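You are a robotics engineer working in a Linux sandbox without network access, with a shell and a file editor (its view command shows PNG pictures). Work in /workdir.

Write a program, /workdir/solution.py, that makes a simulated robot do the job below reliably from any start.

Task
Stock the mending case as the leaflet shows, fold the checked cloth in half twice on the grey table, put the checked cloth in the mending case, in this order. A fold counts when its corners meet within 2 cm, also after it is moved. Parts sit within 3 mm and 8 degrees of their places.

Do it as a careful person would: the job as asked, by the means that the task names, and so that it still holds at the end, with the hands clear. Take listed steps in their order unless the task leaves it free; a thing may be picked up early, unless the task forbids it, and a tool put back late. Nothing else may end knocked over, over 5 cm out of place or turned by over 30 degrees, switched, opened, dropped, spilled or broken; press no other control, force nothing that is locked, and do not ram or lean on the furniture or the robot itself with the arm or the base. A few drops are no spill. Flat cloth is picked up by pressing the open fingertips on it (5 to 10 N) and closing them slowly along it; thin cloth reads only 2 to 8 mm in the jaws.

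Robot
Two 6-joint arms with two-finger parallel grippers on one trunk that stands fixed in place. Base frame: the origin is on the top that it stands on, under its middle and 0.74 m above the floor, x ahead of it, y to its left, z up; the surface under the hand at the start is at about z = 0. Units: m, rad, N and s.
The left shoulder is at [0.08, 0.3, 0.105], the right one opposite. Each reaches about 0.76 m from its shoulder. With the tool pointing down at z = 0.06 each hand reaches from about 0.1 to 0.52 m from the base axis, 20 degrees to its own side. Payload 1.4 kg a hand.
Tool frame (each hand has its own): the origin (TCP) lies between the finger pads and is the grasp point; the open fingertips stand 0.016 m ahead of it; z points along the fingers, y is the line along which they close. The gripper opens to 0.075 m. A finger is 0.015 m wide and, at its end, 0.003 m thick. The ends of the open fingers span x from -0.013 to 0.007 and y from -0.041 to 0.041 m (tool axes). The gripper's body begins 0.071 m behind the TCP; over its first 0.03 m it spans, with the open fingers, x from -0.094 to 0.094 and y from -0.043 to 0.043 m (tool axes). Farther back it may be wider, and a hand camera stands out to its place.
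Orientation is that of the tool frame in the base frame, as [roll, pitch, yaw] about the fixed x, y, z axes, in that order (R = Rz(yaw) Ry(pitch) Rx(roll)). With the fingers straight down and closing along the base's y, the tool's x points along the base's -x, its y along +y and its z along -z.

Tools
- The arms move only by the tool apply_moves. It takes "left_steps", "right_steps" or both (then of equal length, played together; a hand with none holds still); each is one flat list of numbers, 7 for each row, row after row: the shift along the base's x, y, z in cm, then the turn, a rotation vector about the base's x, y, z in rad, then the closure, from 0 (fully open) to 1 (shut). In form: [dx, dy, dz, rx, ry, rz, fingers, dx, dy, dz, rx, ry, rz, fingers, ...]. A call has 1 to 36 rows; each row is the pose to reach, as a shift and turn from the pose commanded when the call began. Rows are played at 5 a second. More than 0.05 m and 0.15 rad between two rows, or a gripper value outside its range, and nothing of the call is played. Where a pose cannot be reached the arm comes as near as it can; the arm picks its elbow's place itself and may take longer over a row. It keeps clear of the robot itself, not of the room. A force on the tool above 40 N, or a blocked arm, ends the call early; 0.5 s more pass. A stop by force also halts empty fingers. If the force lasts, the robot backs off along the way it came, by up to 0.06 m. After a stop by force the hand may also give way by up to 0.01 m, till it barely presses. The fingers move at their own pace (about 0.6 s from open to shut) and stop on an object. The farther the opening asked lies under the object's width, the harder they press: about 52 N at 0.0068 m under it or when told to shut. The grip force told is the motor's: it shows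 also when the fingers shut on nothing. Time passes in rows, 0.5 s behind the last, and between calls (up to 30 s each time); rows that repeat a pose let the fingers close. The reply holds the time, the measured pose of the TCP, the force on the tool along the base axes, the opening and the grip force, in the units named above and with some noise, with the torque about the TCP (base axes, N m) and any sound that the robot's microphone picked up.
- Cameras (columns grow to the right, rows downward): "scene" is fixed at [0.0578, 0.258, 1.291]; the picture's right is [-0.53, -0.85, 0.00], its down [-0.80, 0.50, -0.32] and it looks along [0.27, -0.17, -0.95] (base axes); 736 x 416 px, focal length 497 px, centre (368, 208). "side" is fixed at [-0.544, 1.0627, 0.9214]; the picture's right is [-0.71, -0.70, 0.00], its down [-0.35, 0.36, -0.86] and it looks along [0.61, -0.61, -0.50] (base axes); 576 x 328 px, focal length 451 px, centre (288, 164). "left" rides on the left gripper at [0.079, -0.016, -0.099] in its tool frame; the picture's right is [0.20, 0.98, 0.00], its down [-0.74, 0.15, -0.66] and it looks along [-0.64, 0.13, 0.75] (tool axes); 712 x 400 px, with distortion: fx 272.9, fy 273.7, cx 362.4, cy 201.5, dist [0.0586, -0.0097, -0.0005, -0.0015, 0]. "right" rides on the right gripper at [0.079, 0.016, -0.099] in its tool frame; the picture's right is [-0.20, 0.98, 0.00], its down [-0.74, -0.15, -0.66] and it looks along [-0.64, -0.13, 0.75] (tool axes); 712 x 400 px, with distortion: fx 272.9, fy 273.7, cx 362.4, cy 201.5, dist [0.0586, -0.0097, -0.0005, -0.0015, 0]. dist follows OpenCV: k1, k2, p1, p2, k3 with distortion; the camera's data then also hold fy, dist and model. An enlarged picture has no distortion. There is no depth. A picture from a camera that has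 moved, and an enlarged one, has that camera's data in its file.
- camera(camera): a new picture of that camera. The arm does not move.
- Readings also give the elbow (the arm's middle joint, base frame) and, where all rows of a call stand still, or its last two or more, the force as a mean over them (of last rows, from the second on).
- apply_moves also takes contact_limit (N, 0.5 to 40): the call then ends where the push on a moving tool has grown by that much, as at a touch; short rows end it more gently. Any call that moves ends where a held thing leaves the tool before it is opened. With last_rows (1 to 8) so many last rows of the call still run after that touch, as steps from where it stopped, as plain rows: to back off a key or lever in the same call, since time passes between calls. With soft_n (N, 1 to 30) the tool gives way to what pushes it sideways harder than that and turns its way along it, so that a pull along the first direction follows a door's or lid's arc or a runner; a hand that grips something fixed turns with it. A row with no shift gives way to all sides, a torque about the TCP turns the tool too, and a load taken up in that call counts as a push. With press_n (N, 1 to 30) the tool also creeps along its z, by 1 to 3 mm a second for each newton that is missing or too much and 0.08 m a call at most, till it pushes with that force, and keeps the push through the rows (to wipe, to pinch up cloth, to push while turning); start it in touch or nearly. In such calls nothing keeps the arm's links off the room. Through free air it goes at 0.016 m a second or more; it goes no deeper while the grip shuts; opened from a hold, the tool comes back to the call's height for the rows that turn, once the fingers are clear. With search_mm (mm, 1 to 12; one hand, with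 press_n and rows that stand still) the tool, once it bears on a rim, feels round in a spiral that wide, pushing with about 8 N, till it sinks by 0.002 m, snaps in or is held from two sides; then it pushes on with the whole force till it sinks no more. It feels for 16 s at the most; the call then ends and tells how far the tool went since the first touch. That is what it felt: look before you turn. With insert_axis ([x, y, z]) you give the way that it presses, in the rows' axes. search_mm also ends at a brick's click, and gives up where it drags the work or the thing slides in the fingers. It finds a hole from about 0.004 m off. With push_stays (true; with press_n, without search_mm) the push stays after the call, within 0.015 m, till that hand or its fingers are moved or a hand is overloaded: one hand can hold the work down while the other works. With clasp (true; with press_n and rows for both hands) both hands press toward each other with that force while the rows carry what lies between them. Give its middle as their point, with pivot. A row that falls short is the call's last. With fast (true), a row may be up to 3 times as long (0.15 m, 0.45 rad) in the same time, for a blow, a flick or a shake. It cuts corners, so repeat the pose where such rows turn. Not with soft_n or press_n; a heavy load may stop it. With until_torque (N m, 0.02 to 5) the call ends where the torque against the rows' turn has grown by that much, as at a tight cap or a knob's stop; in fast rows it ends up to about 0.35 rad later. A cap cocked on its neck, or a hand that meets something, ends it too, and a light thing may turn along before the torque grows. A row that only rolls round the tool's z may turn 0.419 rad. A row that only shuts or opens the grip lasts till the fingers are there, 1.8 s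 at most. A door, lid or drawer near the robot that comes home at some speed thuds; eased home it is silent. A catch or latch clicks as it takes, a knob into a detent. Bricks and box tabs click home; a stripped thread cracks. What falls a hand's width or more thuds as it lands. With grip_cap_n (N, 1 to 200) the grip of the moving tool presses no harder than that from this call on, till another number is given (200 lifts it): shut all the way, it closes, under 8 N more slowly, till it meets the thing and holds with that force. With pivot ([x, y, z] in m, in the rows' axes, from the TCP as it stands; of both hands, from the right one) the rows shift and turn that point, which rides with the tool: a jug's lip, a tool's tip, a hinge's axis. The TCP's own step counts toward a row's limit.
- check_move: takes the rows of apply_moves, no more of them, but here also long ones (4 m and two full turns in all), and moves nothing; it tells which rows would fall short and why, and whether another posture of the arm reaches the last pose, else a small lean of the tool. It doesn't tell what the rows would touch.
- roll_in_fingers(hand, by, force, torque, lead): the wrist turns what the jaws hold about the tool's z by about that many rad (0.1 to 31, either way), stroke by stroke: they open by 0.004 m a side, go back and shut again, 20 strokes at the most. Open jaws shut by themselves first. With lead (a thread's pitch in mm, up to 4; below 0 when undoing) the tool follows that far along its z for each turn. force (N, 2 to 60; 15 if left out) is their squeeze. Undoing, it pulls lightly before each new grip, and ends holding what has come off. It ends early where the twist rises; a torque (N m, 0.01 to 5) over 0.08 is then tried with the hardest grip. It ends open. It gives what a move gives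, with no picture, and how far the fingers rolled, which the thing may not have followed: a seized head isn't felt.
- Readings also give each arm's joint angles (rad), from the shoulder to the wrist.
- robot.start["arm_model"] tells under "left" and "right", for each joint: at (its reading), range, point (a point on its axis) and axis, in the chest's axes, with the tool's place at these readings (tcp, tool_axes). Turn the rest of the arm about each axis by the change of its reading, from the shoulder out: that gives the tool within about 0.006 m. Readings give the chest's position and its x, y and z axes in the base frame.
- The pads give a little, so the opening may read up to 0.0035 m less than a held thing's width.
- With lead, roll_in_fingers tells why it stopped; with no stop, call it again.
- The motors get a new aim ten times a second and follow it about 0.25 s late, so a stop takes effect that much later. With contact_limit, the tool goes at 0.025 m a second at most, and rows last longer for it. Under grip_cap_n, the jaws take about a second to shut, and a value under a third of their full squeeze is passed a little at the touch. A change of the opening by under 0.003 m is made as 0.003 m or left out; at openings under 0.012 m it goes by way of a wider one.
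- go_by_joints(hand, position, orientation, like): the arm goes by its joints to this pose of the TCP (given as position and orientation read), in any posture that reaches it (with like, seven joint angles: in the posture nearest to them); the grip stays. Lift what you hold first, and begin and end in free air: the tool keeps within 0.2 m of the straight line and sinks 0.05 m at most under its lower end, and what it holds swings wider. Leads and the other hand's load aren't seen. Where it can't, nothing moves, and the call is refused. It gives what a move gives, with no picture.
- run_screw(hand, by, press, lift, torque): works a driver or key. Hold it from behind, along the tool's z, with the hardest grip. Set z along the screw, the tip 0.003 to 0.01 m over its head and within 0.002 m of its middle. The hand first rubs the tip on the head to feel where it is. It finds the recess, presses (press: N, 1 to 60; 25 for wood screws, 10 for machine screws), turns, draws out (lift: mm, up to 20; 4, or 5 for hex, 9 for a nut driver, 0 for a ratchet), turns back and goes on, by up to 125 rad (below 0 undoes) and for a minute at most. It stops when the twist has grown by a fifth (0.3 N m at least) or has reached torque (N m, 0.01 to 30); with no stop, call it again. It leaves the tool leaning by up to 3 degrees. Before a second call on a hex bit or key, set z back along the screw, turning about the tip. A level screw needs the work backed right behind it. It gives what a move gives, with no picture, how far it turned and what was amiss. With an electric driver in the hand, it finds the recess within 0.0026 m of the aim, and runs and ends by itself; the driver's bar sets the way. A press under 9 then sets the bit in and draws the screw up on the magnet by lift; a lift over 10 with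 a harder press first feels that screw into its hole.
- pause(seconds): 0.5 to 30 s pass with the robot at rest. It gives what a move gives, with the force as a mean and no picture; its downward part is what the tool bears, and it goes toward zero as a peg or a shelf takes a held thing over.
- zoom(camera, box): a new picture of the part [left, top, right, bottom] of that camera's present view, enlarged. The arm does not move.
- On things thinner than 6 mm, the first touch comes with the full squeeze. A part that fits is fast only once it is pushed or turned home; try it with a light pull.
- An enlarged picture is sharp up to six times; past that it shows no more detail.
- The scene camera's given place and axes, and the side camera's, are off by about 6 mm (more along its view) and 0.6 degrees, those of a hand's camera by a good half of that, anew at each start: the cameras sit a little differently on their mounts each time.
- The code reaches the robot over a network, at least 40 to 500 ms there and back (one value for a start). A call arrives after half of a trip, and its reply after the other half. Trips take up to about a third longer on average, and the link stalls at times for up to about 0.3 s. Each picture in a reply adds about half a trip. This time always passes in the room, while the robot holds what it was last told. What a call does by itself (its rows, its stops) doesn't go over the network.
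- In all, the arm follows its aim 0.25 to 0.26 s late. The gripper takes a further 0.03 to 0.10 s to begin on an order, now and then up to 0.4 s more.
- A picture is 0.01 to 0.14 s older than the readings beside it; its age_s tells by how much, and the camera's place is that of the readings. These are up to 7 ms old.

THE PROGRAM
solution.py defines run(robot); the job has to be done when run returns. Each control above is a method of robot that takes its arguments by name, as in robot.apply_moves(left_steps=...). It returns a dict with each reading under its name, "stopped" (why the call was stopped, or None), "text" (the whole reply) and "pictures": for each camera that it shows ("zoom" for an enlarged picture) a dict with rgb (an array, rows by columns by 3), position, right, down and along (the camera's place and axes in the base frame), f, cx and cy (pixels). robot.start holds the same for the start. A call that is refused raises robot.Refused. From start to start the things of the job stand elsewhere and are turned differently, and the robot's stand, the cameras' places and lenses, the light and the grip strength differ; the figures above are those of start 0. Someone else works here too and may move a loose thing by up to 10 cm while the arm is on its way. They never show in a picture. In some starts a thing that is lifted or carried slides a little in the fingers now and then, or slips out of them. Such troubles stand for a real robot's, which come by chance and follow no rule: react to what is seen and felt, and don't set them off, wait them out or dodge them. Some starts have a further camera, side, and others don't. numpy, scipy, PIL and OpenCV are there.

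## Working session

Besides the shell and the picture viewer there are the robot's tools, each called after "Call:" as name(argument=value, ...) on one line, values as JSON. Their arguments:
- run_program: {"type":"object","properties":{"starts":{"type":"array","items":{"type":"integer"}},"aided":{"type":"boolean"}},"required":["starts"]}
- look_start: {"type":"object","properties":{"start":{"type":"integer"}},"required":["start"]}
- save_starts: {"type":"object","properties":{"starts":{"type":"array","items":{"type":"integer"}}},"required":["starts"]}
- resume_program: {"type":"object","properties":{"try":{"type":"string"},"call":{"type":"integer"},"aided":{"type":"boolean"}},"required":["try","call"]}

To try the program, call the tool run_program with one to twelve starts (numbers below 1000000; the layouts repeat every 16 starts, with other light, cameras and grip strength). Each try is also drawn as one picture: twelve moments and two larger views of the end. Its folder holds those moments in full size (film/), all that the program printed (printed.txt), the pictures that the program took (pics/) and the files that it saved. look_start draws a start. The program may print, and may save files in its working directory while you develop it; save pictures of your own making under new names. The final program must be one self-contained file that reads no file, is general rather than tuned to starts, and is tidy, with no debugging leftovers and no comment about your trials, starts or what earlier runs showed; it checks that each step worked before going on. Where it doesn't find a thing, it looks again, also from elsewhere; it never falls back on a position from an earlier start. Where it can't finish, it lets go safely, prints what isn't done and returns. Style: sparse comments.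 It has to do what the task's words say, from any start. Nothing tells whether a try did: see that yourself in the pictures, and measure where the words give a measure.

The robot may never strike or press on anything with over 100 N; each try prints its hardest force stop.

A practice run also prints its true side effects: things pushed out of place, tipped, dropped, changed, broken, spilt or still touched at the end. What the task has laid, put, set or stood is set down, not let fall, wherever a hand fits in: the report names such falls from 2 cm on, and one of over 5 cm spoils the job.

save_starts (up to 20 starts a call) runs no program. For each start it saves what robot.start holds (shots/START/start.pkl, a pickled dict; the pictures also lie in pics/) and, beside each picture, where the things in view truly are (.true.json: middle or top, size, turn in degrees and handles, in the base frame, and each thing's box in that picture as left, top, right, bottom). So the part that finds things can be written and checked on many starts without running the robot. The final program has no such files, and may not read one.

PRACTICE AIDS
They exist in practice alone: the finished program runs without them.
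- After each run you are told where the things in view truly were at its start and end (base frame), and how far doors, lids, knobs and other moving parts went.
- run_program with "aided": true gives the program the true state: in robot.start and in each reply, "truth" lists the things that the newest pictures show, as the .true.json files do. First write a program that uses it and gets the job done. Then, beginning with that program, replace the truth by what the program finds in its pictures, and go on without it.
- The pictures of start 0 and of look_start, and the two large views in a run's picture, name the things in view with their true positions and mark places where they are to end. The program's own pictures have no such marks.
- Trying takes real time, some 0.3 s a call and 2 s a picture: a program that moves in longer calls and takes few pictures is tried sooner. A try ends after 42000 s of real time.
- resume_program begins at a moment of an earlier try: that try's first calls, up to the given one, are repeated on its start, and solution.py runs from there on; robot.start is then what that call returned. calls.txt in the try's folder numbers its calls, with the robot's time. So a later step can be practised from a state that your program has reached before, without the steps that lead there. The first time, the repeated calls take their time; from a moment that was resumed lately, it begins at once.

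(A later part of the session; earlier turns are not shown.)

Call:
run_program(starts=[0,400,404,405,409,415,13,45,401,406,410,414], aided=true)

```text
start 0: the program ran to its end; ended at 548 s after 288 calls; force stops 0; side effects: none; picture: runs/193_start0/film.png
truly, at the start (base frame, m): cotton spool middle [0.608, -0.289, 0.017], turned -85.0 degrees; cotton spool middle [0.57, -0.341, 0.017], turned -99.0 degrees; cotton spool middle [0.171, -0.197, 0.017], turned 55.0 degrees; cotton spool middle [0.337, -0.315, 0.017], turned 88.0 degrees; cotton spool middle [0.617, -0.213, 0.017], turned -111.0 degrees; pin pot middle [0.293, -0.381, 0.013], turned 149.0 degrees; thimble middle [0.333, -0.47, 0.011], turned -112.0 degrees; needle tube middle [0.398, -0.299, 0.031], turned 33.0 degrees; tape measure middle [0.475, -0.467, 0.008], turned -158.0 degrees; checked cloth middle [0.386, 0.232, 0.001], its own corners [[0.227, 0.417, 0.002], [0.205, 0.084, 0.001], [0.536, 0.055, 0.001], [0.559, 0.388, 0.001]], 100% lying open; grey table top [0.348, 0.08, 0.0], turned -90.0 degrees; mending case top [0.441, -0.142, 0.005], turned -90.0 degrees; mending case middle [0.398, -0.142, 0.017], turned -90.0 degrees; mending kit leaflet middle [0.647, 0.203, 0.143], turned -90.0 degrees
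truly, at the end (base frame, m): cotton spool middle [0.608, -0.289, 0.017], turned -85.0 degrees; cotton spool middle [0.57, -0.341, 0.017], turned -99.0 degrees; cotton spool middle [0.171, -0.197, 0.017], turned 55.0 degrees; cotton spool middle [0.337, -0.315, 0.017], turned 88.0 degrees; cotton spool middle [0.617, -0.213, 0.017], turned -111.0 degrees; pin pot middle [0.293, -0.381, 0.013], turned 149.0 degrees; thimble middle [0.333, -0.47, 0.011], turned -112.0 degrees; needle tube middle [0.398, -0.299, 0.031], turned 33.0 degrees; tape measure middle [0.475, -0.467, 0.008], turned -158.0 degrees; checked cloth middle [0.445, -0.156, 0.012], its own corners [[0.371, -0.085, 0.013], [0.352, -0.103, 0.006], [0.351, -0.097, 0.008], [0.36, -0.088, 0.021]], 25% lying open; grey table top [0.348, 0.08, 0.0], turned -90.0 degrees; mending case top [0.441, -0.142, 0.005], turned -90.0 degrees; mending case middle [0.398, -0.142, 0.017], turned -90.0 degrees; mending kit leaflet middle [0.647, 0.203, 0.143], turned -90.0 degrees

start 400: the program ran to its end; ended at 497 s after 285 calls; force stops 0; side effects: none; picture: runs/193_start400/film.png
truly, at the start (base frame, m): cotton spool middle [0.608, -0.289, 0.017], turned -85.0 degrees; cotton spool middle [0.57, -0.341, 0.017], turned -99.0 degrees; cotton spool middle [0.171, -0.197, 0.017], turned 55.0 degrees; cotton spool middle [0.337, -0.315, 0.017], turned 88.0 degrees; cotton spool middle [0.617, -0.213, 0.017], turned -111.0 degrees; pin pot middle [0.293, -0.381, 0.013], turned 149.0 degrees; thimble middle [0.333, -0.47, 0.011], turned -112.0 degrees; needle tube middle [0.398, -0.299, 0.031], turned 33.0 degrees; tape measure middle [0.475, -0.467, 0.008], turned -158.0 degrees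; checked cloth middle [0.386, 0.232, 0.001], its own corners [[0.227, 0.417, 0.002], [0.205, 0.084, 0.001], [0.536, 0.055, 0.001], [0.559, 0.388, 0.001]], 100% lying open; grey table top [0.348, 0.08, 0.0], turned -90.0 degrees; mending case top [0.441, -0.142, 0.005], turned -90.0 degrees; mending case middle [0.398, -0.142, 0.017], turned -90.0 degrees; mending kit leaflet middle [0.647, 0.203, 0.143], turned -90.0 degrees
truly, at the end (base frame, m): cotton spool middle [0.608, -0.289, 0.017], turned -85.0 degrees; cotton spool middle [0.57, -0.341, 0.017], turned -99.0 degrees; cotton spool middle [0.171, -0.197, 0.017], turned 55.0 degrees; cotton spool middle [0.337, -0.315, 0.017], turned 88.0 degrees; cotton spool middle [0.617, -0.213, 0.017], turned -111.0 degrees; pin pot middle [0.293, -0.381, 0.013], turned 149.0 degrees; thimble middle [0.333, -0.47, 0.011], turned -112.0 degrees; needle tube middle [0.398, -0.299, 0.031], turned 33.0 degrees; tape measure middle [0.475, -0.467, 0.008], turned -158.0 degrees; checked cloth middle [0.456, -0.153, 0.01], its own corners [[0.378, -0.081, 0.015], [0.364, -0.083, 0.006], [0.366, -0.079, 0.008], [0.388, -0.074, 0.013]], 27% lying open; grey table top [0.348, 0.08, 0.0], turned -90.0 degrees; mending case top [0.441, -0.142, 0.005], turned -90.0 degrees; mending case middle [0.398, -0.142, 0.017], turned -90.0 degrees

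start 404: the program ran to its end; ended at 439 s after 277 calls; force stops 0; side effects: none; picture: runs/193_start404/film.png
truly, at the start (base frame, m): cotton spool middle [0.238, -0.55, 0.017], turned -22.0 degrees; cotton spool middle [0.297, -0.564, 0.017], turned -26.0 degrees; cotton spool middle [0.179, -0.671, 0.017], turned -90.0 degrees; cotton spool middle [0.074, -0.525, 0.017], turned -172.0 degrees; cotton spool middle [0.421, -0.557, 0.017], turned 168.0 degrees; pin pot middle [0.36, -0.617, 0.013], turned -133.0 degrees; thimble middle [0.366, -0.712, 0.011], turned -142.0 degrees; needle tube middle [0.007, -0.447, 0.031], turned -57.0 degrees; tape measure middle [0.113, -0.59, 0.008], turned 7.0 degrees; checked cloth middle [0.284, -0.082, 0.001], its own corners [[0.092, 0.068, 0.002], [0.136, -0.263, 0.001], [0.466, -0.226, 0.001], [0.423, 0.105, 0.001]], 100% lying open; grey table top [0.298, -0.17, 0.0], turned -90.0 degrees; mending case top [0.391, -0.392, 0.005], turned -90.0 degrees; mending case middle [0.348, -0.392, 0.017], turned -90.0 degrees; mending kit leaflet middle [0.611, -0.083, 0.143], turned -89.0 degrees
truly, at the end (base frame, m): cotton spool middle [0.238, -0.55, 0.017], turned -22.0 degrees; cotton spool middle [0.297, -0.564, 0.017], turned -26.0 degrees; cotton spool middle [0.179, -0.671, 0.017], turned -90.0 degrees; cotton spool middle [0.074, -0.525, 0.017], turned -172.0 degrees; cotton spool middle [0.421, -0.557, 0.017], turned 168.0 degrees; pin pot middle [0.36, -0.617, 0.013], turned -133.0 degrees; thimble middle [0.366, -0.712, 0.011], turned -142.0 degrees; needle tube middle [0.007, -0.447, 0.031], turned -57.0 degrees; tape measure middle [0.113, -0.59, 0.008], turned 7.0 degrees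; checked cloth middle [0.411, -0.41, 0.01], its own corners [[0.339, -0.333, 0.019], [0.331, -0.335, 0.006], [0.334, -0.325, 0.007], [0.337, -0.327, 0.019]], 27% lying open; grey table top [0.298, -0.17, 0.0], turned -90.0 degrees; mending case top [0.391, -0.392, 0.005], turned -90.0 degrees; mending case middle [0.348, -0.392, 0.017], turned -90.0 degrees

start 405: the program ran to its end; ended at 463 s after 322 calls; force stops 0; side effects: none; picture: runs/193_start405/film.png
truly, at the start (base frame, m): cotton spool middle [0.391, -0.34, 0.017], turned 119.0 degrees; cotton spool middle [0.42, -0.41, 0.017], turned 96.0 degrees; cotton spool middle [0.271, -0.38, 0.017], turned 52.0 degrees; cotton spool middle [0.318, -0.478, 0.017], turned -21.0 degrees; cotton spool middle [0.153, -0.262, 0.017], turned 86.0 degrees; pin pot middle [0.335, -0.321, 0.013], turned 126.0 degrees; thimble middle [0.583, -0.333, 0.011], turned 71.0 degrees; needle tube middle [0.445, -0.316, 0.031], turned 153.0 degrees; tape measure middle [0.223, -0.44, 0.008], turned 131.0 degrees; checked cloth middle [0.365, 0.21, 0.001], its own corners [[0.146, 0.317, 0.002], [0.257, 0.003, 0.001], [0.572, 0.107, 0.001], [0.461, 0.422, 0.001]], 100% lying open; mending case top [0.441, -0.142, 0.005], turned -90.0 degrees; mending case middle [0.398, -0.142, 0.017], turned -90.0 degrees; mending kit leaflet middle [0.662, 0.301, 0.143], turned -94.0 degrees
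truly, at the end (base frame, m): cotton spool middle [0.391, -0.34, 0.017], turned 119.0 degrees; cotton spool middle [0.42, -0.41, 0.017], turned 96.0 degrees; cotton spool middle [0.271, -0.38, 0.017], turned 52.0 degrees; cotton spool middle [0.318, -0.478, 0.017], turned -21.0 degrees; cotton spool middle [0.153, -0.262, 0.017], turned 86.0 degrees; pin pot middle [0.335, -0.321, 0.013], turned 126.0 degrees; needle tube middle [0.445, -0.316, 0.031], turned 153.0 degrees; tape measure middle [0.223, -0.44, 0.008], turned 131.0 degrees; checked cloth middle [0.454, -0.17, 0.01], its own corners [[0.368, -0.093, 0.012], [0.365, -0.098, 0.007], [0.371, -0.101, 0.008], [0.375, -0.094, 0.01]], 25% lying open; grey table top [0.348, 0.08, 0.0], turned -90.0 degrees; mending case top [0.441, -0.142, 0.005], turned -90.0 degrees; mending case middle [0.398, -0.142, 0.017], turned -90.0 degrees

start 409: the program ran to its end; ended at 393 s after 272 calls; force stops 0; side effects: none; picture: runs/193_start409/film.png
truly, at the start (base frame, m): cotton spool middle [0.367, -0.557, 0.017], turned -92.0 degrees; cotton spool middle [0.422, -0.606, 0.017], turned 103.0 degrees; cotton spool middle [0.454, -0.67, 0.017], turned 170.0 degrees; cotton spool middle [0.14, -0.508, 0.017], turned 2.0 degrees; cotton spool middle [0.188, -0.489, 0.017], turned 12.0 degrees; pin pot middle [0.661, -0.443, 0.013], turned 84.0 degrees; thimble middle [0.395, -0.515, 0.011], turned 91.0 degrees; needle tube middle [0.45, -0.559, 0.031], turned -173.0 degrees; tape measure middle [0.298, -0.525, 0.008], turned -175.0 degrees; checked cloth middle [0.336, 0.042, 0.001], its own corners [[0.105, 0.118, 0.002], [0.256, -0.179, 0.001], [0.555, -0.034, 0.001], [0.404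, 0.264, 0.001]], 100% lying open; grey table top [0.348, -0.12, 0.0], turned -90.0 degrees; mending case top [0.441, -0.342, 0.005], turned -90.0 degrees; mending kit leaflet middle [0.66, 0.069, 0.143], turned -92.0 degrees; mending case middle [0.398, -0.342, 0.017], turned -90.0 degrees
truly, at the end (base frame, m): cotton spool middle [0.367, -0.557, 0.017], turned -92.0 degrees; cotton spool middle [0.422, -0.606, 0.017], turned 103.0 degrees; cotton spool middle [0.454, -0.67, 0.017], turned 170.0 degrees; cotton spool middle [0.14, -0.508, 0.017], turned 2.0 degrees; cotton spool middle [0.188, -0.489, 0.017], turned 12.0 degrees; pin pot middle [0.661, -0.443, 0.013], turned 84.0 degrees; thimble middle [0.395, -0.515, 0.011], turned 91.0 degrees; needle tube middle [0.45, -0.559, 0.031], turned -173.0 degrees; tape measure middle [0.298, -0.525, 0.008], turned -175.0 degrees; checked cloth middle [0.462, -0.355, 0.01], its own corners [[0.396, -0.271, 0.016], [0.384, -0.276, 0.006], [0.39, -0.263, 0.006], [0.393, -0.267, 0.016]], 28% lying open; grey table top [0.348, -0.12, 0.0], turned -90.0 degrees; mending case top [0.441, -0.342, 0.005], turned -90.0 degrees; mending case middle [0.398, -0.342, 0.017], turned -90.0 degrees

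start 415: the program ran to its end; ended at 604 s after 340 calls; force stops 0; side effects: none; picture: runs/193_start415/film.png
truly, at the start (base frame, m): cotton spool middle [0.34, -0.462, 0.017], turned 42.0 degrees; cotton spool middle [0.438, -0.356, 0.017], turned 110.0 degrees; cotton spool middle [0.577, -0.315, 0.017], turned -36.0 degrees; cotton spool middle [0.215, -0.371, 0.017], turned 172.0 degrees; cotton spool middle [0.581, -0.475, 0.017], turned 101.0 degrees; pin pot middle [0.191, -0.281, 0.013], turned -2.0 degrees; thimble middle [0.186, -0.18, 0.011], turned -105.0 degrees; tape measure middle [0.149, -0.461, 0.008], turned -81.0 degrees; checked cloth middle [0.335, 0.195, 0.001], its own corners [[0.136, 0.335, 0.002], [0.197, 0.007, 0.001], [0.525, 0.061, 0.001], [0.464, 0.389, 0.001]], 100% lying open; grey table top [0.348, 0.08, 0.0], turned -90.0 degrees; mending case top [0.441, -0.142, 0.005], turned -90.0 degrees; mending case middle [0.398, -0.142, 0.017], turned -90.0 degrees; mending kit leaflet middle [0.659, 0.2, 0.143], turned -88.0 degrees
truly, at the end (base frame, m): cotton spool middle [0.34, -0.462, 0.017], turned 42.0 degrees; cotton spool middle [0.438, -0.356, 0.017], turned 110.0 degrees; cotton spool middle [0.577, -0.315, 0.017], turned -36.0 degrees; cotton spool middle [0.215, -0.371, 0.017], turned 172.0 degrees; cotton spool middle [0.581, -0.475, 0.017], turned 101.0 degrees; pin pot middle [0.191, -0.281, 0.013], turned -2.0 degrees; thimble middle [0.186, -0.18, 0.011], turned -105.0 degrees; tape measure middle [0.149, -0.461, 0.008], turned -81.0 degrees; checked cloth middle [0.443, -0.146, 0.012], its own corners [[0.377, -0.072, 0.014], [0.359, -0.075, 0.006], [0.366, -0.074, 0.008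], [0.371, -0.061, 0.012]], 25% lying open; grey table top [0.348, 0.08, 0.0], turned -90.0 degrees; mending case top [0.441, -0.142, 0.005], turned -90.0 degrees; mending case middle [0.398, -0.142, 0.017], turned -90.0 degrees; mending kit leaflet middle [0.659, 0.2, 0.143], turned -88.0 degrees

start 13: the program ran to its end; ended at 416 s after 279 calls; force stops 0; side effects: none; picture: runs/193_start13/film.png
truly, at the start (base frame, m): cotton spool middle [0.056, -0.473, 0.017], turned -27.0 degrees; cotton spool middle [0.288, -0.62, 0.017], turned 107.0 degrees; cotton spool middle [0.468, -0.498, 0.017], turned 150.0 degrees; cotton spool middle [0.14, -0.47, 0.017], turned 128.0 degrees; cotton spool middle [0.198, -0.545, 0.017], turned -156.0 degrees; pin pot middle [0.396, -0.567, 0.013], turned 113.0 degrees; thimble middle [0.585, -0.343, 0.011], turned 150.0 degrees; needle tube middle [0.487, -0.581, 0.031], turned -117.0 degrees; tape measure middle [0.256, -0.475, 0.008], turned 70.0 degrees; checked cloth middle [0.334, 0.066, 0.001], its own corners [[0.168, 0.244, 0.002], [0.159, -0.089, 0.001], [0.491, -0.105, 0.001], [0.5, 0.229, 0.001]], 100% lying open; grey table top [0.298, -0.07, 0.0], turned -90.0 degrees; mending case top [0.391, -0.292, 0.005], turned -90.0 degrees; mending kit leaflet middle [0.613, 0.055, 0.143], turned -87.0 degrees
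truly, at the end (base frame, m): cotton spool middle [0.056, -0.473, 0.017], turned -27.0 degrees; cotton spool middle [0.288, -0.62, 0.017], turned 107.0 degrees; cotton spool middle [0.468, -0.498, 0.017], turned 150.0 degrees; cotton spool middle [0.14, -0.47, 0.017], turned 128.0 degrees; cotton spool middle [0.198, -0.545, 0.017], turned -156.0 degrees; pin pot middle [0.396, -0.567, 0.013], turned 113.0 degrees; thimble middle [0.585, -0.343, 0.011], turned 150.0 degrees; needle tube middle [0.487, -0.581, 0.031], turned -117.0 degrees; tape measure middle [0.256, -0.475, 0.008], turned 70.0 degrees; checked cloth middle [0.415, -0.302, 0.009], its own corners [[0.351, -0.22, 0.018], [0.341, -0.216, 0.006], [0.341, -0.21, 0.008], [0.351, -0.213, 0.016]], 27% lying open; grey table top [0.298, -0.07, 0.0], turned -90.0 degrees; mending case top [0.391, -0.292, 0.005], turned -90.0 degrees; mending kit leaflet middle [0.613, 0.055, 0.143], turned -87.0 degrees

start 45: the program ran to its end; ended at 413 s after 290 calls; force stops 0; side effects: none; picture: runs/193_start45/film.png
truly, at the start (base frame, m): cotton spool middle [0.056, -0.473, 0.017], turned -27.0 degrees; cotton spool middle [0.288, -0.62, 0.017], turned 107.0 degrees; cotton spool middle [0.468, -0.498, 0.017], turned 150.0 degrees; cotton spool middle [0.14, -0.47, 0.017], turned 128.0 degrees; cotton spool middle [0.198, -0.545, 0.017], turned -156.0 degrees; pin pot middle [0.396, -0.567, 0.013], turned 113.0 degrees; thimble middle [0.585, -0.343, 0.011], turned 150.0 degrees; needle tube middle [0.487, -0.581, 0.031], turned -117.0 degrees; tape measure middle [0.256, -0.475, 0.008], turned 70.0 degrees; checked cloth middle [0.334, 0.066, 0.001], its own corners [[0.168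, 0.244, 0.002], [0.159, -0.089, 0.001], [0.491, -0.105, 0.001], [0.5, 0.229, 0.001]], 100% lying open; grey table top [0.298, -0.07, 0.0], turned -90.0 degrees; mending case top [0.391, -0.292, 0.005], turned -90.0 degrees; mending kit leaflet middle [0.613, 0.055, 0.143], turned -87.0 degrees
truly, at the end (base frame, m): cotton spool middle [0.056, -0.473, 0.017], turned -27.0 degrees; cotton spool middle [0.288, -0.62, 0.017], turned 107.0 degrees; cotton spool middle [0.468, -0.498, 0.017], turned 150.0 degrees; cotton spool middle [0.14, -0.47, 0.017], turned 128.0 degrees; cotton spool middle [0.198, -0.545, 0.017], turned -156.0 degrees; pin pot middle [0.396, -0.567, 0.013], turned 113.0 degrees; thimble middle [0.585, -0.343, 0.011], turned 150.0 degrees; needle tube middle [0.487, -0.581, 0.031], turned -117.0 degrees; tape measure middle [0.256, -0.475, 0.008], turned 70.0 degrees; checked cloth middle [0.41, -0.295, 0.009], its own corners [[0.356, -0.205, 0.016], [0.338, -0.21, 0.006], [0.342, -0.2, 0.007], [0.355, -0.198, 0.016]], 28% lying open; grey table top [0.298, -0.07, 0.0], turned -90.0 degrees; mending case top [0.391, -0.292, 0.005], turned -90.0 degrees; mending kit leaflet middle [0.613, 0.055, 0.143], turned -87.0 degrees

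start 401: the program ran to its end; ended at 387 s after 282 calls; force stops 0; side effects: none; picture: runs/193_start401/film.png
truly, at the start (base frame, m): cotton spool middle [0.13, -0.549, 0.017], turned 121.0 degrees; cotton spool middle [0.202, -0.575, 0.017], turned -163.0 degrees; cotton spool middle [0.37, -0.457, 0.017], turned -91.0 degrees; cotton spool middle [0.022, -0.419, 0.017], turned 75.0 degrees; cotton spool middle [0.473, -0.537, 0.017], turned 107.0 degrees; pin pot middle [0.28, -0.479, 0.013], turned 41.0 degrees; thimble middle [0.557, -0.437, 0.011], turned 62.0 degrees; needle tube middle [0.431, -0.588, 0.031], turned 64.0 degrees; tape measure middle [0.617, -0.387, 0.008], turned 70.0 degrees; checked cloth middle [0.334, 0.078, 0.001], its own corners [[0.124, 0.201, 0.002], [0.21, -0.121, 0.001], [0.533, -0.041, 0.001], [0.446, 0.281, 0.001]], 100% lying open; grey table top [0.298, -0.07, 0.0], turned -90.0 degrees; mending case top [0.391, -0.292, 0.005], turned -90.0 degrees; mending case middle [0.348, -0.292, 0.017], turned -90.0 degrees; mending kit leaflet middle [0.614, 0.014, 0.143], turned -91.0 degrees
truly, at the end (base frame, m): cotton spool middle [0.13, -0.549, 0.017], turned 121.0 degrees; cotton spool middle [0.202, -0.575, 0.017], turned -163.0 degrees; cotton spool middle [0.37, -0.457, 0.017], turned -91.0 degrees; cotton spool middle [0.022, -0.419, 0.017], turned 75.0 degrees; cotton spool middle [0.473, -0.537, 0.017], turned 107.0 degrees; pin pot middle [0.28, -0.479, 0.013], turned 41.0 degrees; thimble middle [0.557, -0.437, 0.011], turned 62.0 degrees; needle tube middle [0.431, -0.588, 0.031], turned 64.0 degrees; tape measure middle [0.617, -0.387, 0.008], turned 70.0 degrees; checked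 cloth middle [0.395, -0.291, 0.01], its own corners [[0.315, -0.217, 0.019], [0.316, -0.211, 0.006], [0.32, -0.204, 0.007], [0.318, -0.216, 0.015]], 27% lying open; grey table top [0.298, -0.07, 0.0], turned -90.0 degrees; mending case top [0.391, -0.292, 0.005], turned -90.0 degrees; mending kit leaflet middle [0.614, 0.014, 0.143], turned -91.0 degrees; mending case middle [0.348, -0.292, 0.017], turned -90.0 degrees

start 406: the program ran to its end; ended at 492 s after 299 calls; force stops 0; side effects: none; picture: runs/193_start406/film.png
truly, at the start (base frame, m): cotton spool middle [0.381, -0.362, 0.017], turned -148.0 degrees; cotton spool middle [0.199, -0.219, 0.017], turned 176.0 degrees; cotton spool middle [0.358, -0.48, 0.017], turned -150.0 degrees; cotton spool middle [0.137, -0.377, 0.017], turned 28.0 degrees; cotton spool middle [0.444, -0.449, 0.017], turned 179.0 degrees; pin pot middle [0.237, -0.303, 0.013], turned 19.0 degrees; thimble middle [0.129, -0.243, 0.011], turned -41.0 degrees; needle tube middle [0.496, -0.3, 0.031], turned -67.0 degrees; tape measure middle [0.555, -0.318, 0.008], turned -37.0 degrees; checked cloth middle [0.4, 0.235, 0.001], its own corners [[0.222, 0.401, 0.002], [0.237, 0.067, 0.001], [0.569, 0.076, 0.001], [0.554, 0.409, 0.001]], 100% lying open; grey table top [0.348, 0.08, 0.0], turned -90.0 degrees; mending case top [0.441, -0.142, 0.005], turned -90.0 degrees; mending case middle [0.398, -0.142, 0.017], turned -90.0 degrees; mending kit leaflet middle [0.666, 0.253, 0.143], turned -89.0 degrees
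truly, at the end (base frame, m): cotton spool middle [0.381, -0.362, 0.017], turned -148.0 degrees; cotton spool middle [0.199, -0.219, 0.017], turned 176.0 degrees; cotton spool middle [0.358, -0.48, 0.017], turned -150.0 degrees; cotton spool middle [0.137, -0.377, 0.017], turned 28.0 degrees; cotton spool middle [0.444, -0.449, 0.017], turned 179.0 degrees; pin pot middle [0.237, -0.303, 0.013], turned 19.0 degrees; thimble middle [0.129, -0.243, 0.011], turned -41.0 degrees; needle tube middle [0.496, -0.3, 0.031], turned -67.0 degrees; tape measure middle [0.555, -0.318, 0.008], turned -37.0 degrees; checked cloth middle [0.451, -0.153, 0.011], its own corners [[0.376, -0.074, 0.015], [0.363, -0.084, 0.007], [0.37, -0.084, 0.008], [0.379, -0.068, 0.013]], 25% lying open; grey table top [0.348, 0.08, 0.0], turned -90.0 degrees; mending case top [0.441, -0.142, 0.005], turned -90.0 degrees; mending case middle [0.398, -0.142, 0.017], turned -90.0 degrees; mending kit leaflet middle [0.666, 0.253, 0.143], turned -89.0 degrees

start 410: the program ran to its end; ended at 427 s after 303 calls; force stops 0; side effects: none; picture: runs/193_start410/film.png
truly, at the start (base frame, m): cotton spool middle [0.123, -0.439, 0.017], turned -124.0 degrees; cotton spool middle [0.41, -0.429, 0.017], turned -116.0 degrees; cotton spool middle [0.235, -0.405, 0.017], turned 1.0 degrees; cotton spool middle [0.623, -0.323, 0.017], turned -165.0 degrees; cotton spool middle [0.309, -0.442, 0.017], turned -82.0 degrees; pin pot middle [0.337, -0.519, 0.013], turned -90.0 degrees; thimble middle [0.503, -0.441, 0.011], turned 87.0 degrees; needle tube middle [0.338, -0.589, 0.031], turned 54.0 degrees; tape measure middle [0.554, -0.508, 0.008], turned -115.0 degrees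; checked cloth middle [0.332, 0.099, 0.001], its own corners [[0.164, 0.275, 0.002], [0.159, -0.059, 0.001], [0.492, -0.07, 0.001], [0.496, 0.264, 0.001]], 100% lying open; grey table top [0.348, -0.02, 0.0], turned -90.0 degrees; mending case top [0.441, -0.242, 0.005], turned -90.0 degrees; mending kit leaflet middle [0.666, 0.09, 0.143], turned -88.0 degrees; mending case middle [0.398, -0.242, 0.017], turned -90.0 degrees
truly, at the end (base frame, m): cotton spool middle [0.123, -0.439, 0.017], turned -124.0 degrees; cotton spool middle [0.41, -0.429, 0.017], turned -116.0 degrees; cotton spool middle [0.235, -0.405, 0.017], turned 1.0 degrees; cotton spool middle [0.623, -0.323, 0.017], turned -165.0 degrees; cotton spool middle [0.309, -0.442, 0.017], turned -82.0 degrees; pin pot middle [0.337, -0.519, 0.013], turned -90.0 degrees; thimble middle [0.503, -0.441, 0.011], turned 87.0 degrees; needle tube middle [0.338, -0.589, 0.031], turned 54.0 degrees; tape measure middle [0.554, -0.508, 0.008], turned -115.0 degrees; checked cloth middle [0.464, -0.26, 0.01], its own corners [[0.391, -0.181, 0.016], [0.383, -0.181, 0.006], [0.389, -0.174, 0.007], [0.39, -0.178, 0.015]], 27% lying open; grey table top [0.348, -0.02, 0.0], turned -90.0 degrees; mending case top [0.441, -0.242, 0.005], turned -90.0 degrees; mending kit leaflet middle [0.666, 0.09, 0.143], turned -88.0 degrees

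start 414: the program ran to its end; ended at 447 s after 291 calls; force stops 0; side effects: none; picture: runs/193_start414/film.png
truly, at the start (base frame, m): cotton spool middle [0.465, -0.314, 0.017], turned 29.0 degrees; cotton spool middle [0.592, -0.308, 0.017], turned -33.0 degrees; cotton spool middle [0.27, -0.454, 0.017], turned 60.0 degrees; cotton spool middle [0.146, -0.342, 0.017], turned 137.0 degrees; cotton spool middle [0.273, -0.372, 0.017], turned 65.0 degrees; pin pot middle [0.342, -0.43, 0.013], turned 57.0 degrees; thimble middle [0.162, -0.124, 0.011], turned 9.0 degrees; needle tube middle [0.473, -0.396, 0.031], turned -18.0 degrees; tape measure middle [0.331, -0.327, 0.008], turned -177.0 degrees; checked cloth middle [0.369, 0.211, 0.001], its own corners [[0.194, 0.38, 0.002], [0.203, 0.046, 0.001], [0.536, 0.049, 0.001], [0.526, 0.383, 0.001]], 100% lying open; grey table top [0.348, 0.08, 0.0], turned -90.0 degrees; mending case top [0.441, -0.142, 0.005], turned -90.0 degrees; mending case middle [0.398, -0.142, 0.017], turned -90.0 degrees; mending kit leaflet middle [0.674, 0.284, 0.143], turned -91.0 degrees
truly, at the end (base frame, m): cotton spool middle [0.465, -0.314, 0.017], turned 29.0 degrees; cotton spool middle [0.592, -0.308, 0.017], turned -33.0 degrees; cotton spool middle [0.27, -0.454, 0.017], turned 60.0 degrees; cotton spool middle [0.146, -0.342, 0.017], turned 137.0 degrees; cotton spool middle [0.273, -0.372, 0.017], turned 65.0 degrees; pin pot middle [0.342, -0.43, 0.013], turned 57.0 degrees; thimble middle [0.162, -0.124, 0.011], turned 9.0 degrees; needle tube middle [0.473, -0.396, 0.031], turned -18.0 degrees; tape measure middle [0.331, -0.327, 0.008], turned -177.0 degrees; checked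 cloth middle [0.448, -0.155, 0.011], its own corners [[0.37, -0.083, 0.018], [0.354, -0.095, 0.006], [0.361, -0.092, 0.007], [0.368, -0.08, 0.017]], 25% lying open; grey table top [0.348, 0.08, 0.0], turned -90.0 degrees; mending case top [0.441, -0.142, 0.005], turned -90.0 degrees; mending case middle [0.398, -0.142, 0.017], turned -90.0 degrees
```

```bash
cd /workdir; python3 t156.py 193_; python3 t168.py 193_ | cut -c3-; python3 t165.py 193_; cp v/a.png v/b.png; python3 t167.py 193_ "dev_look:l:-6:.32,.27,.26 dev_look:l:-4:.25,.1,.4 dev_look:l:-3:.15,0,.5" 250; python3 -c "
import cv2,numpy as np
cv2.imwrite('v/a.png',np.vstack([cv2.imread('v/b.png'),cv2.imread('v/a.png')]))"
```

```text
193/405  near1 hop0 gaps 2.4 2.8 fb -13.3 past -5.4 lastmove  2.6  -5, 10, 6  -5,  4, 7 c2x  0 M13 |  -6,  0, 4  -6,  7, 2 c2x  2 M11 |
193/400  near1 hop0 gaps 2.8 2.8 fb -10.7 past -1.5 lastmove -2.3   0, 12, 8  -6, 19, 6 c2x -2 M21 |   0, 13, 8  -7, 23, 6 c2x -2 M26 |
193/410  near0 hop0 gaps 2.3 2.7 fb  -6.7 past -3.8 lastmove  0.6   0,  8, 9  -2,  3, 9 c2x -4 M13 |   4,  5,10   0,  4, 8 c2x -4 M12 |
193/409  near0 hop0 gaps 3.0 1.9 fb  -6.6 past -4.9 lastmove  2.6  -5,  7, 8  -5, -1,10 c2x -6 M15 |   2,  9,10  -2,  6,10 c2x -6 M16 |
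193/401  near0 hop0 gaps 2.3 2.6 fb  -5.2 past -4.8 lastmove  1.4   7,  4,13   8,  3,10 c2x -4 M17 |  10, -3,12   8,  0, 8 c2x -4 M18 |
193/45   near0 hop0 gaps 3.0 2.7 fb  -5.1 past -2.8 lastmove -0.2  -9, 14, 8 -13,  7,12 c2x -4 M21 |   0, 16,10  -7, 15,10 c2x -5 M23 |
193/0    near1 hop0 gaps 3.1 2.9 fb  -4.3 past -3.9 lastmove  0.2  -4, 21, 6  -6,  3,14 c2x -3 M23 | -15, 20, 6 -12,  8,14 c2x -3 M27 |
193/415  near1 hop0 gaps 2.5 2.7 fb  -4.1 past -3.2 lastmove -0.7  -1, 13, 8 -11,  4, 4 c2x -1 M16 |  -2, 14, 7 -14,  8, 5 c2x  0 M19 |
193/406  near1 hop0 gaps 2.5 2.7 fb  -3.8 past -5.0 lastmove  0.0  -5, 12, 8 -15, 10, 8 c2x -2 M21 | -10, 10, 8 -16, 12, 6 c2x  0 M23 |
193/13   near0 hop0 gaps 2.8 2.0 fb  -0.1 past -5.8 lastmove  2.4   1,  8,12  -1,  5,10 c2x -1 M15 |   7, 10,11   0, 10, 9 c2x -3 M17 |
193/414  near1 hop0 gaps 1.9 3.2 fb   2.1 past -3.8 lastmove  0.2  -1, 14, 9  -9, 11,10 c2x -2 M19 | -10, 12,12 -14, 10,10 c2x -2 M23 |
193/404  near0 hop0 gaps 3.1 2.4 fb   4.8 past -3.5 lastmove  0.5  -1,  6,10  -6,  0,14 c2x -5 M17 |   3,  6,12  -3,  4,12 c2x -5 M16 |
146.6 193/13 1 sheet 174 spacing [112. 109. 111. 111.] to c0,c3 [143. 142.] skew -4 2.8 2.0
149.7 193/409 1 sheet 175 spacing [114. 109. 111. 110.] to c0,c3 [144. 146.] skew -7 3.0 1.9
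150.9 193/45 1 sheet 176 spacing [115. 112. 115. 115.] to c0,c3 [145. 144.] skew -6 3.0 2.7
151.4 193/401 1 sheet 177 spacing [114. 109. 111. 112.] to c0,c3 [144. 146.] skew -9 2.3 2.6
152.6 193/406 1 sheet 176 spacing [114. 110. 112. 114.] to c0,c3 [144. 143.] skew -8 2.5 2.7
153.3 193/410 1 sheet 175 spacing [116. 113. 116. 116.] to c0,c3 [147. 145.] skew -10 2.3 2.7
155.5 193/400 1 sheet 176 spacing [117. 111. 112. 113.] to c0,c3 [144. 138.] skew -5 2.8 2.8
155.9 193/0 1 sheet 175 spacing [115. 110. 112. 114.] to c0,c3 [139. 146.] skew -3 3.1 2.9
5 155.4 193/405 1 sheet 165 spacing [113. 110. 110. 112.] to c0,c3 [145. 141.] skew -8 2.4 2.8
148.8 193/414 1 sheet 172 spacing [113. 104. 107. 107.] to c0,c3 [140. 142.] skew -6 1.9 3.2
151.5 193/404 1 sheet 175 spacing [116. 109. 110. 110.] to c0,c3 [146. 150.] skew -13 3.1 2.4
158.8 193/415 1 sheet 176 spacing [116. 113. 112. 114.] to c0,c3 [144. 138.] skew -12 2.5 2.7
```

View /workdir/v/a.png

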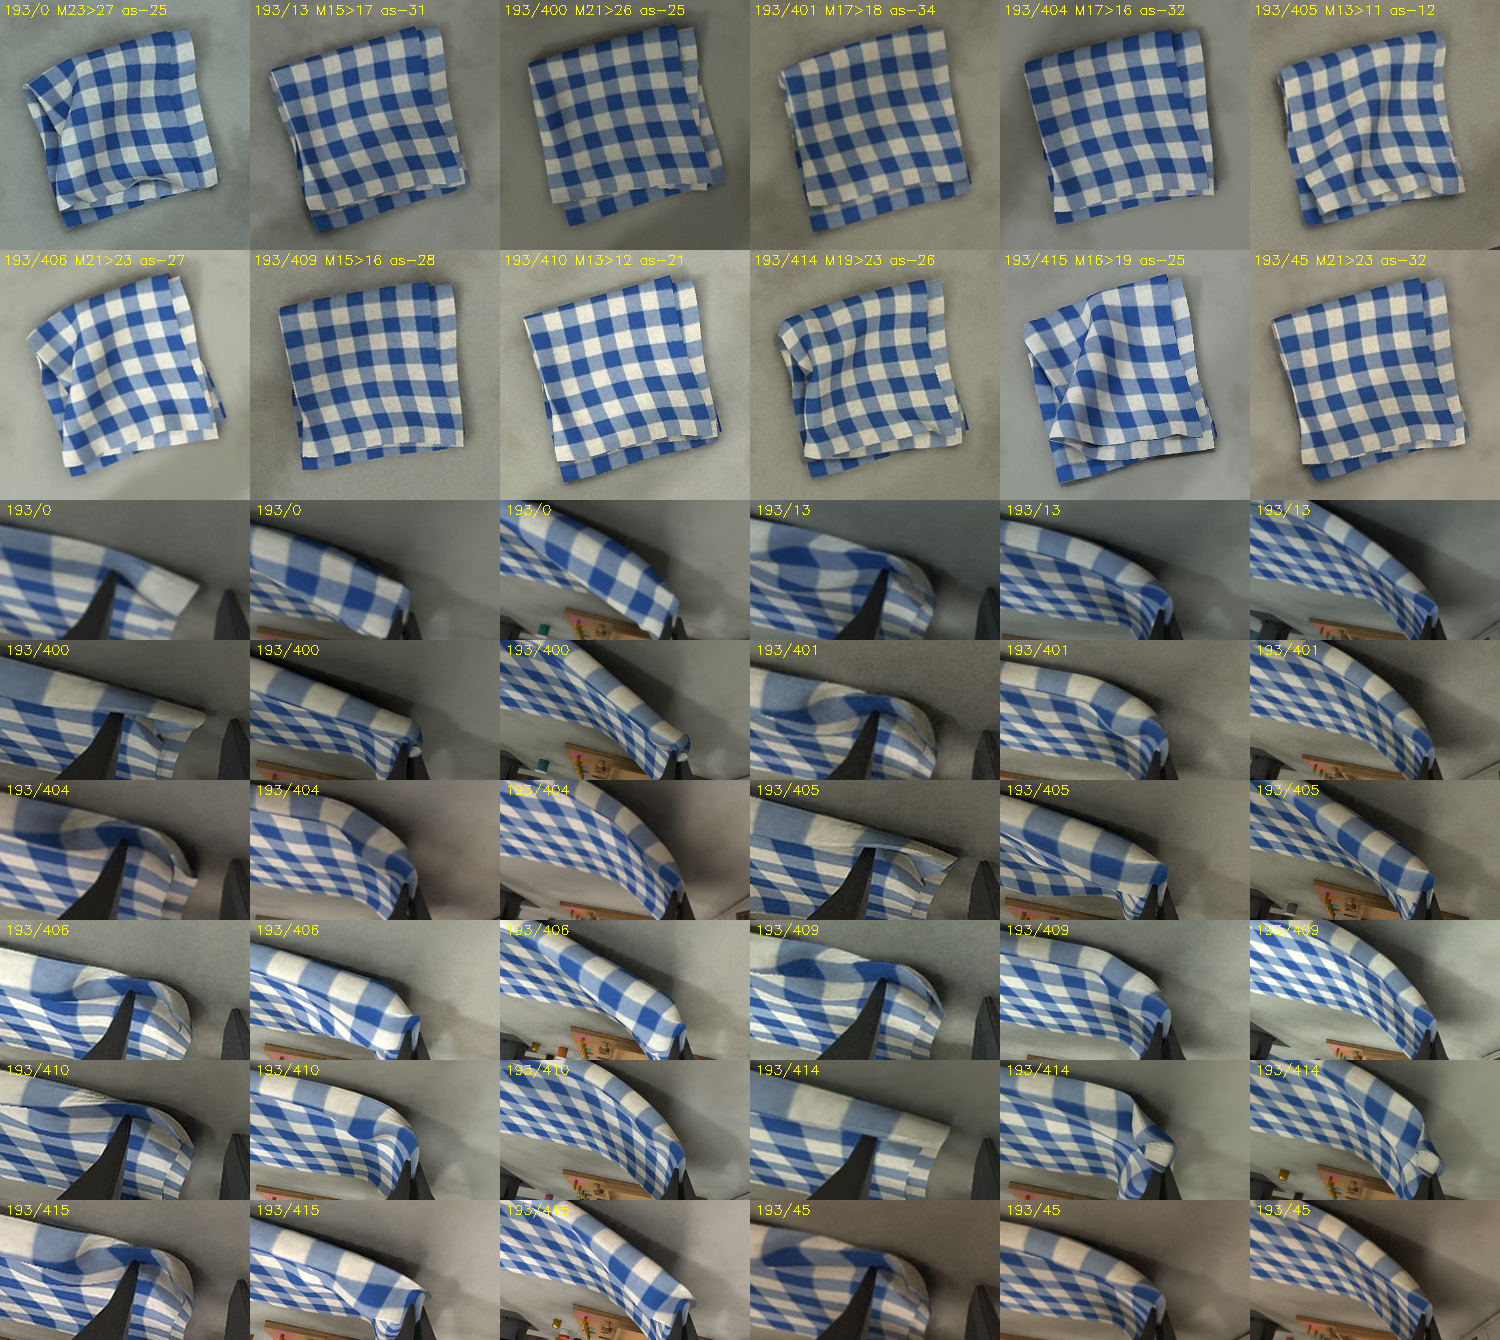

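```bash
cd /workdir && cat x/var.py && diff runs/192_start0/solution.py solution.py; wc -l src/*.py; ls runs | tail -30
```

```text
VAR={n:dict(look=1,stow=1,SPREAD=.018 if n in (13,45,401,406,410,414) else .012) for n in range(600)}
2242c2242
<     LAYERS, INSETS, DEPTHS, SPLAYS, STRETCH = 2, (.028, .032), (.03, .0285), (.6, .55), .005
---
>     LAYERS, INSETS, DEPTHS, SPLAYS, STRETCH = 2, (.028, .032), (.03, .0285), (.6, .55), 0
2244a2245
>     SPREAD = .012
2260a2262,2268
>     def pinch(self, arms, attempt):
>         """The pinch draws the hands together, and the slack between them would make a lengthwise pleat."""
>         super().pinch(arms, attempt)
>         left = self.rig.left
>         if left in arms:
>             self.corners[left] = self.corners[left] - self.SPREAD * self.inward(left)
> 
2267c2275
<         dev('NOTE behind', covered); dev_now(self.rig, 'checked')  #D
---
>         dev('NOTE behind', covered); dev_now(self.rig, 'checked'); dev_look(self.arms)  #D
2779c2787
< VAR={n:dict(look=1,stow=1) for n in range(600)}
---
> VAR={n:dict(look=1,stow=1,SPREAD=.018 if n in (13,45,401,406,410,414) else .012) for n in range(600)}
   203 src/1_geometry.py
   298 src/2_vision.py
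   148 src/3_room.py
   294 src/4_parts.py
   562 src/5_robot.py
   411 src/6_stock.py
   725 src/7_cloth.py
    22 src/8_run.py
   108 src/dev_hooks.py
  2771 total
191_start541
191_start542
191_start543
191_start544
191_start546
191_start547
192_start0
192_start13
192_start2
192_start403
192_start404
192_start405
192_start408
192_start409
192_start412
192_start414
192_start415
192_start6
193_start0
193_start13
193_start400
193_start401
193_start404
193_start405
193_start406
193_start409
193_start410
193_start414
193_start415
193_start45
```

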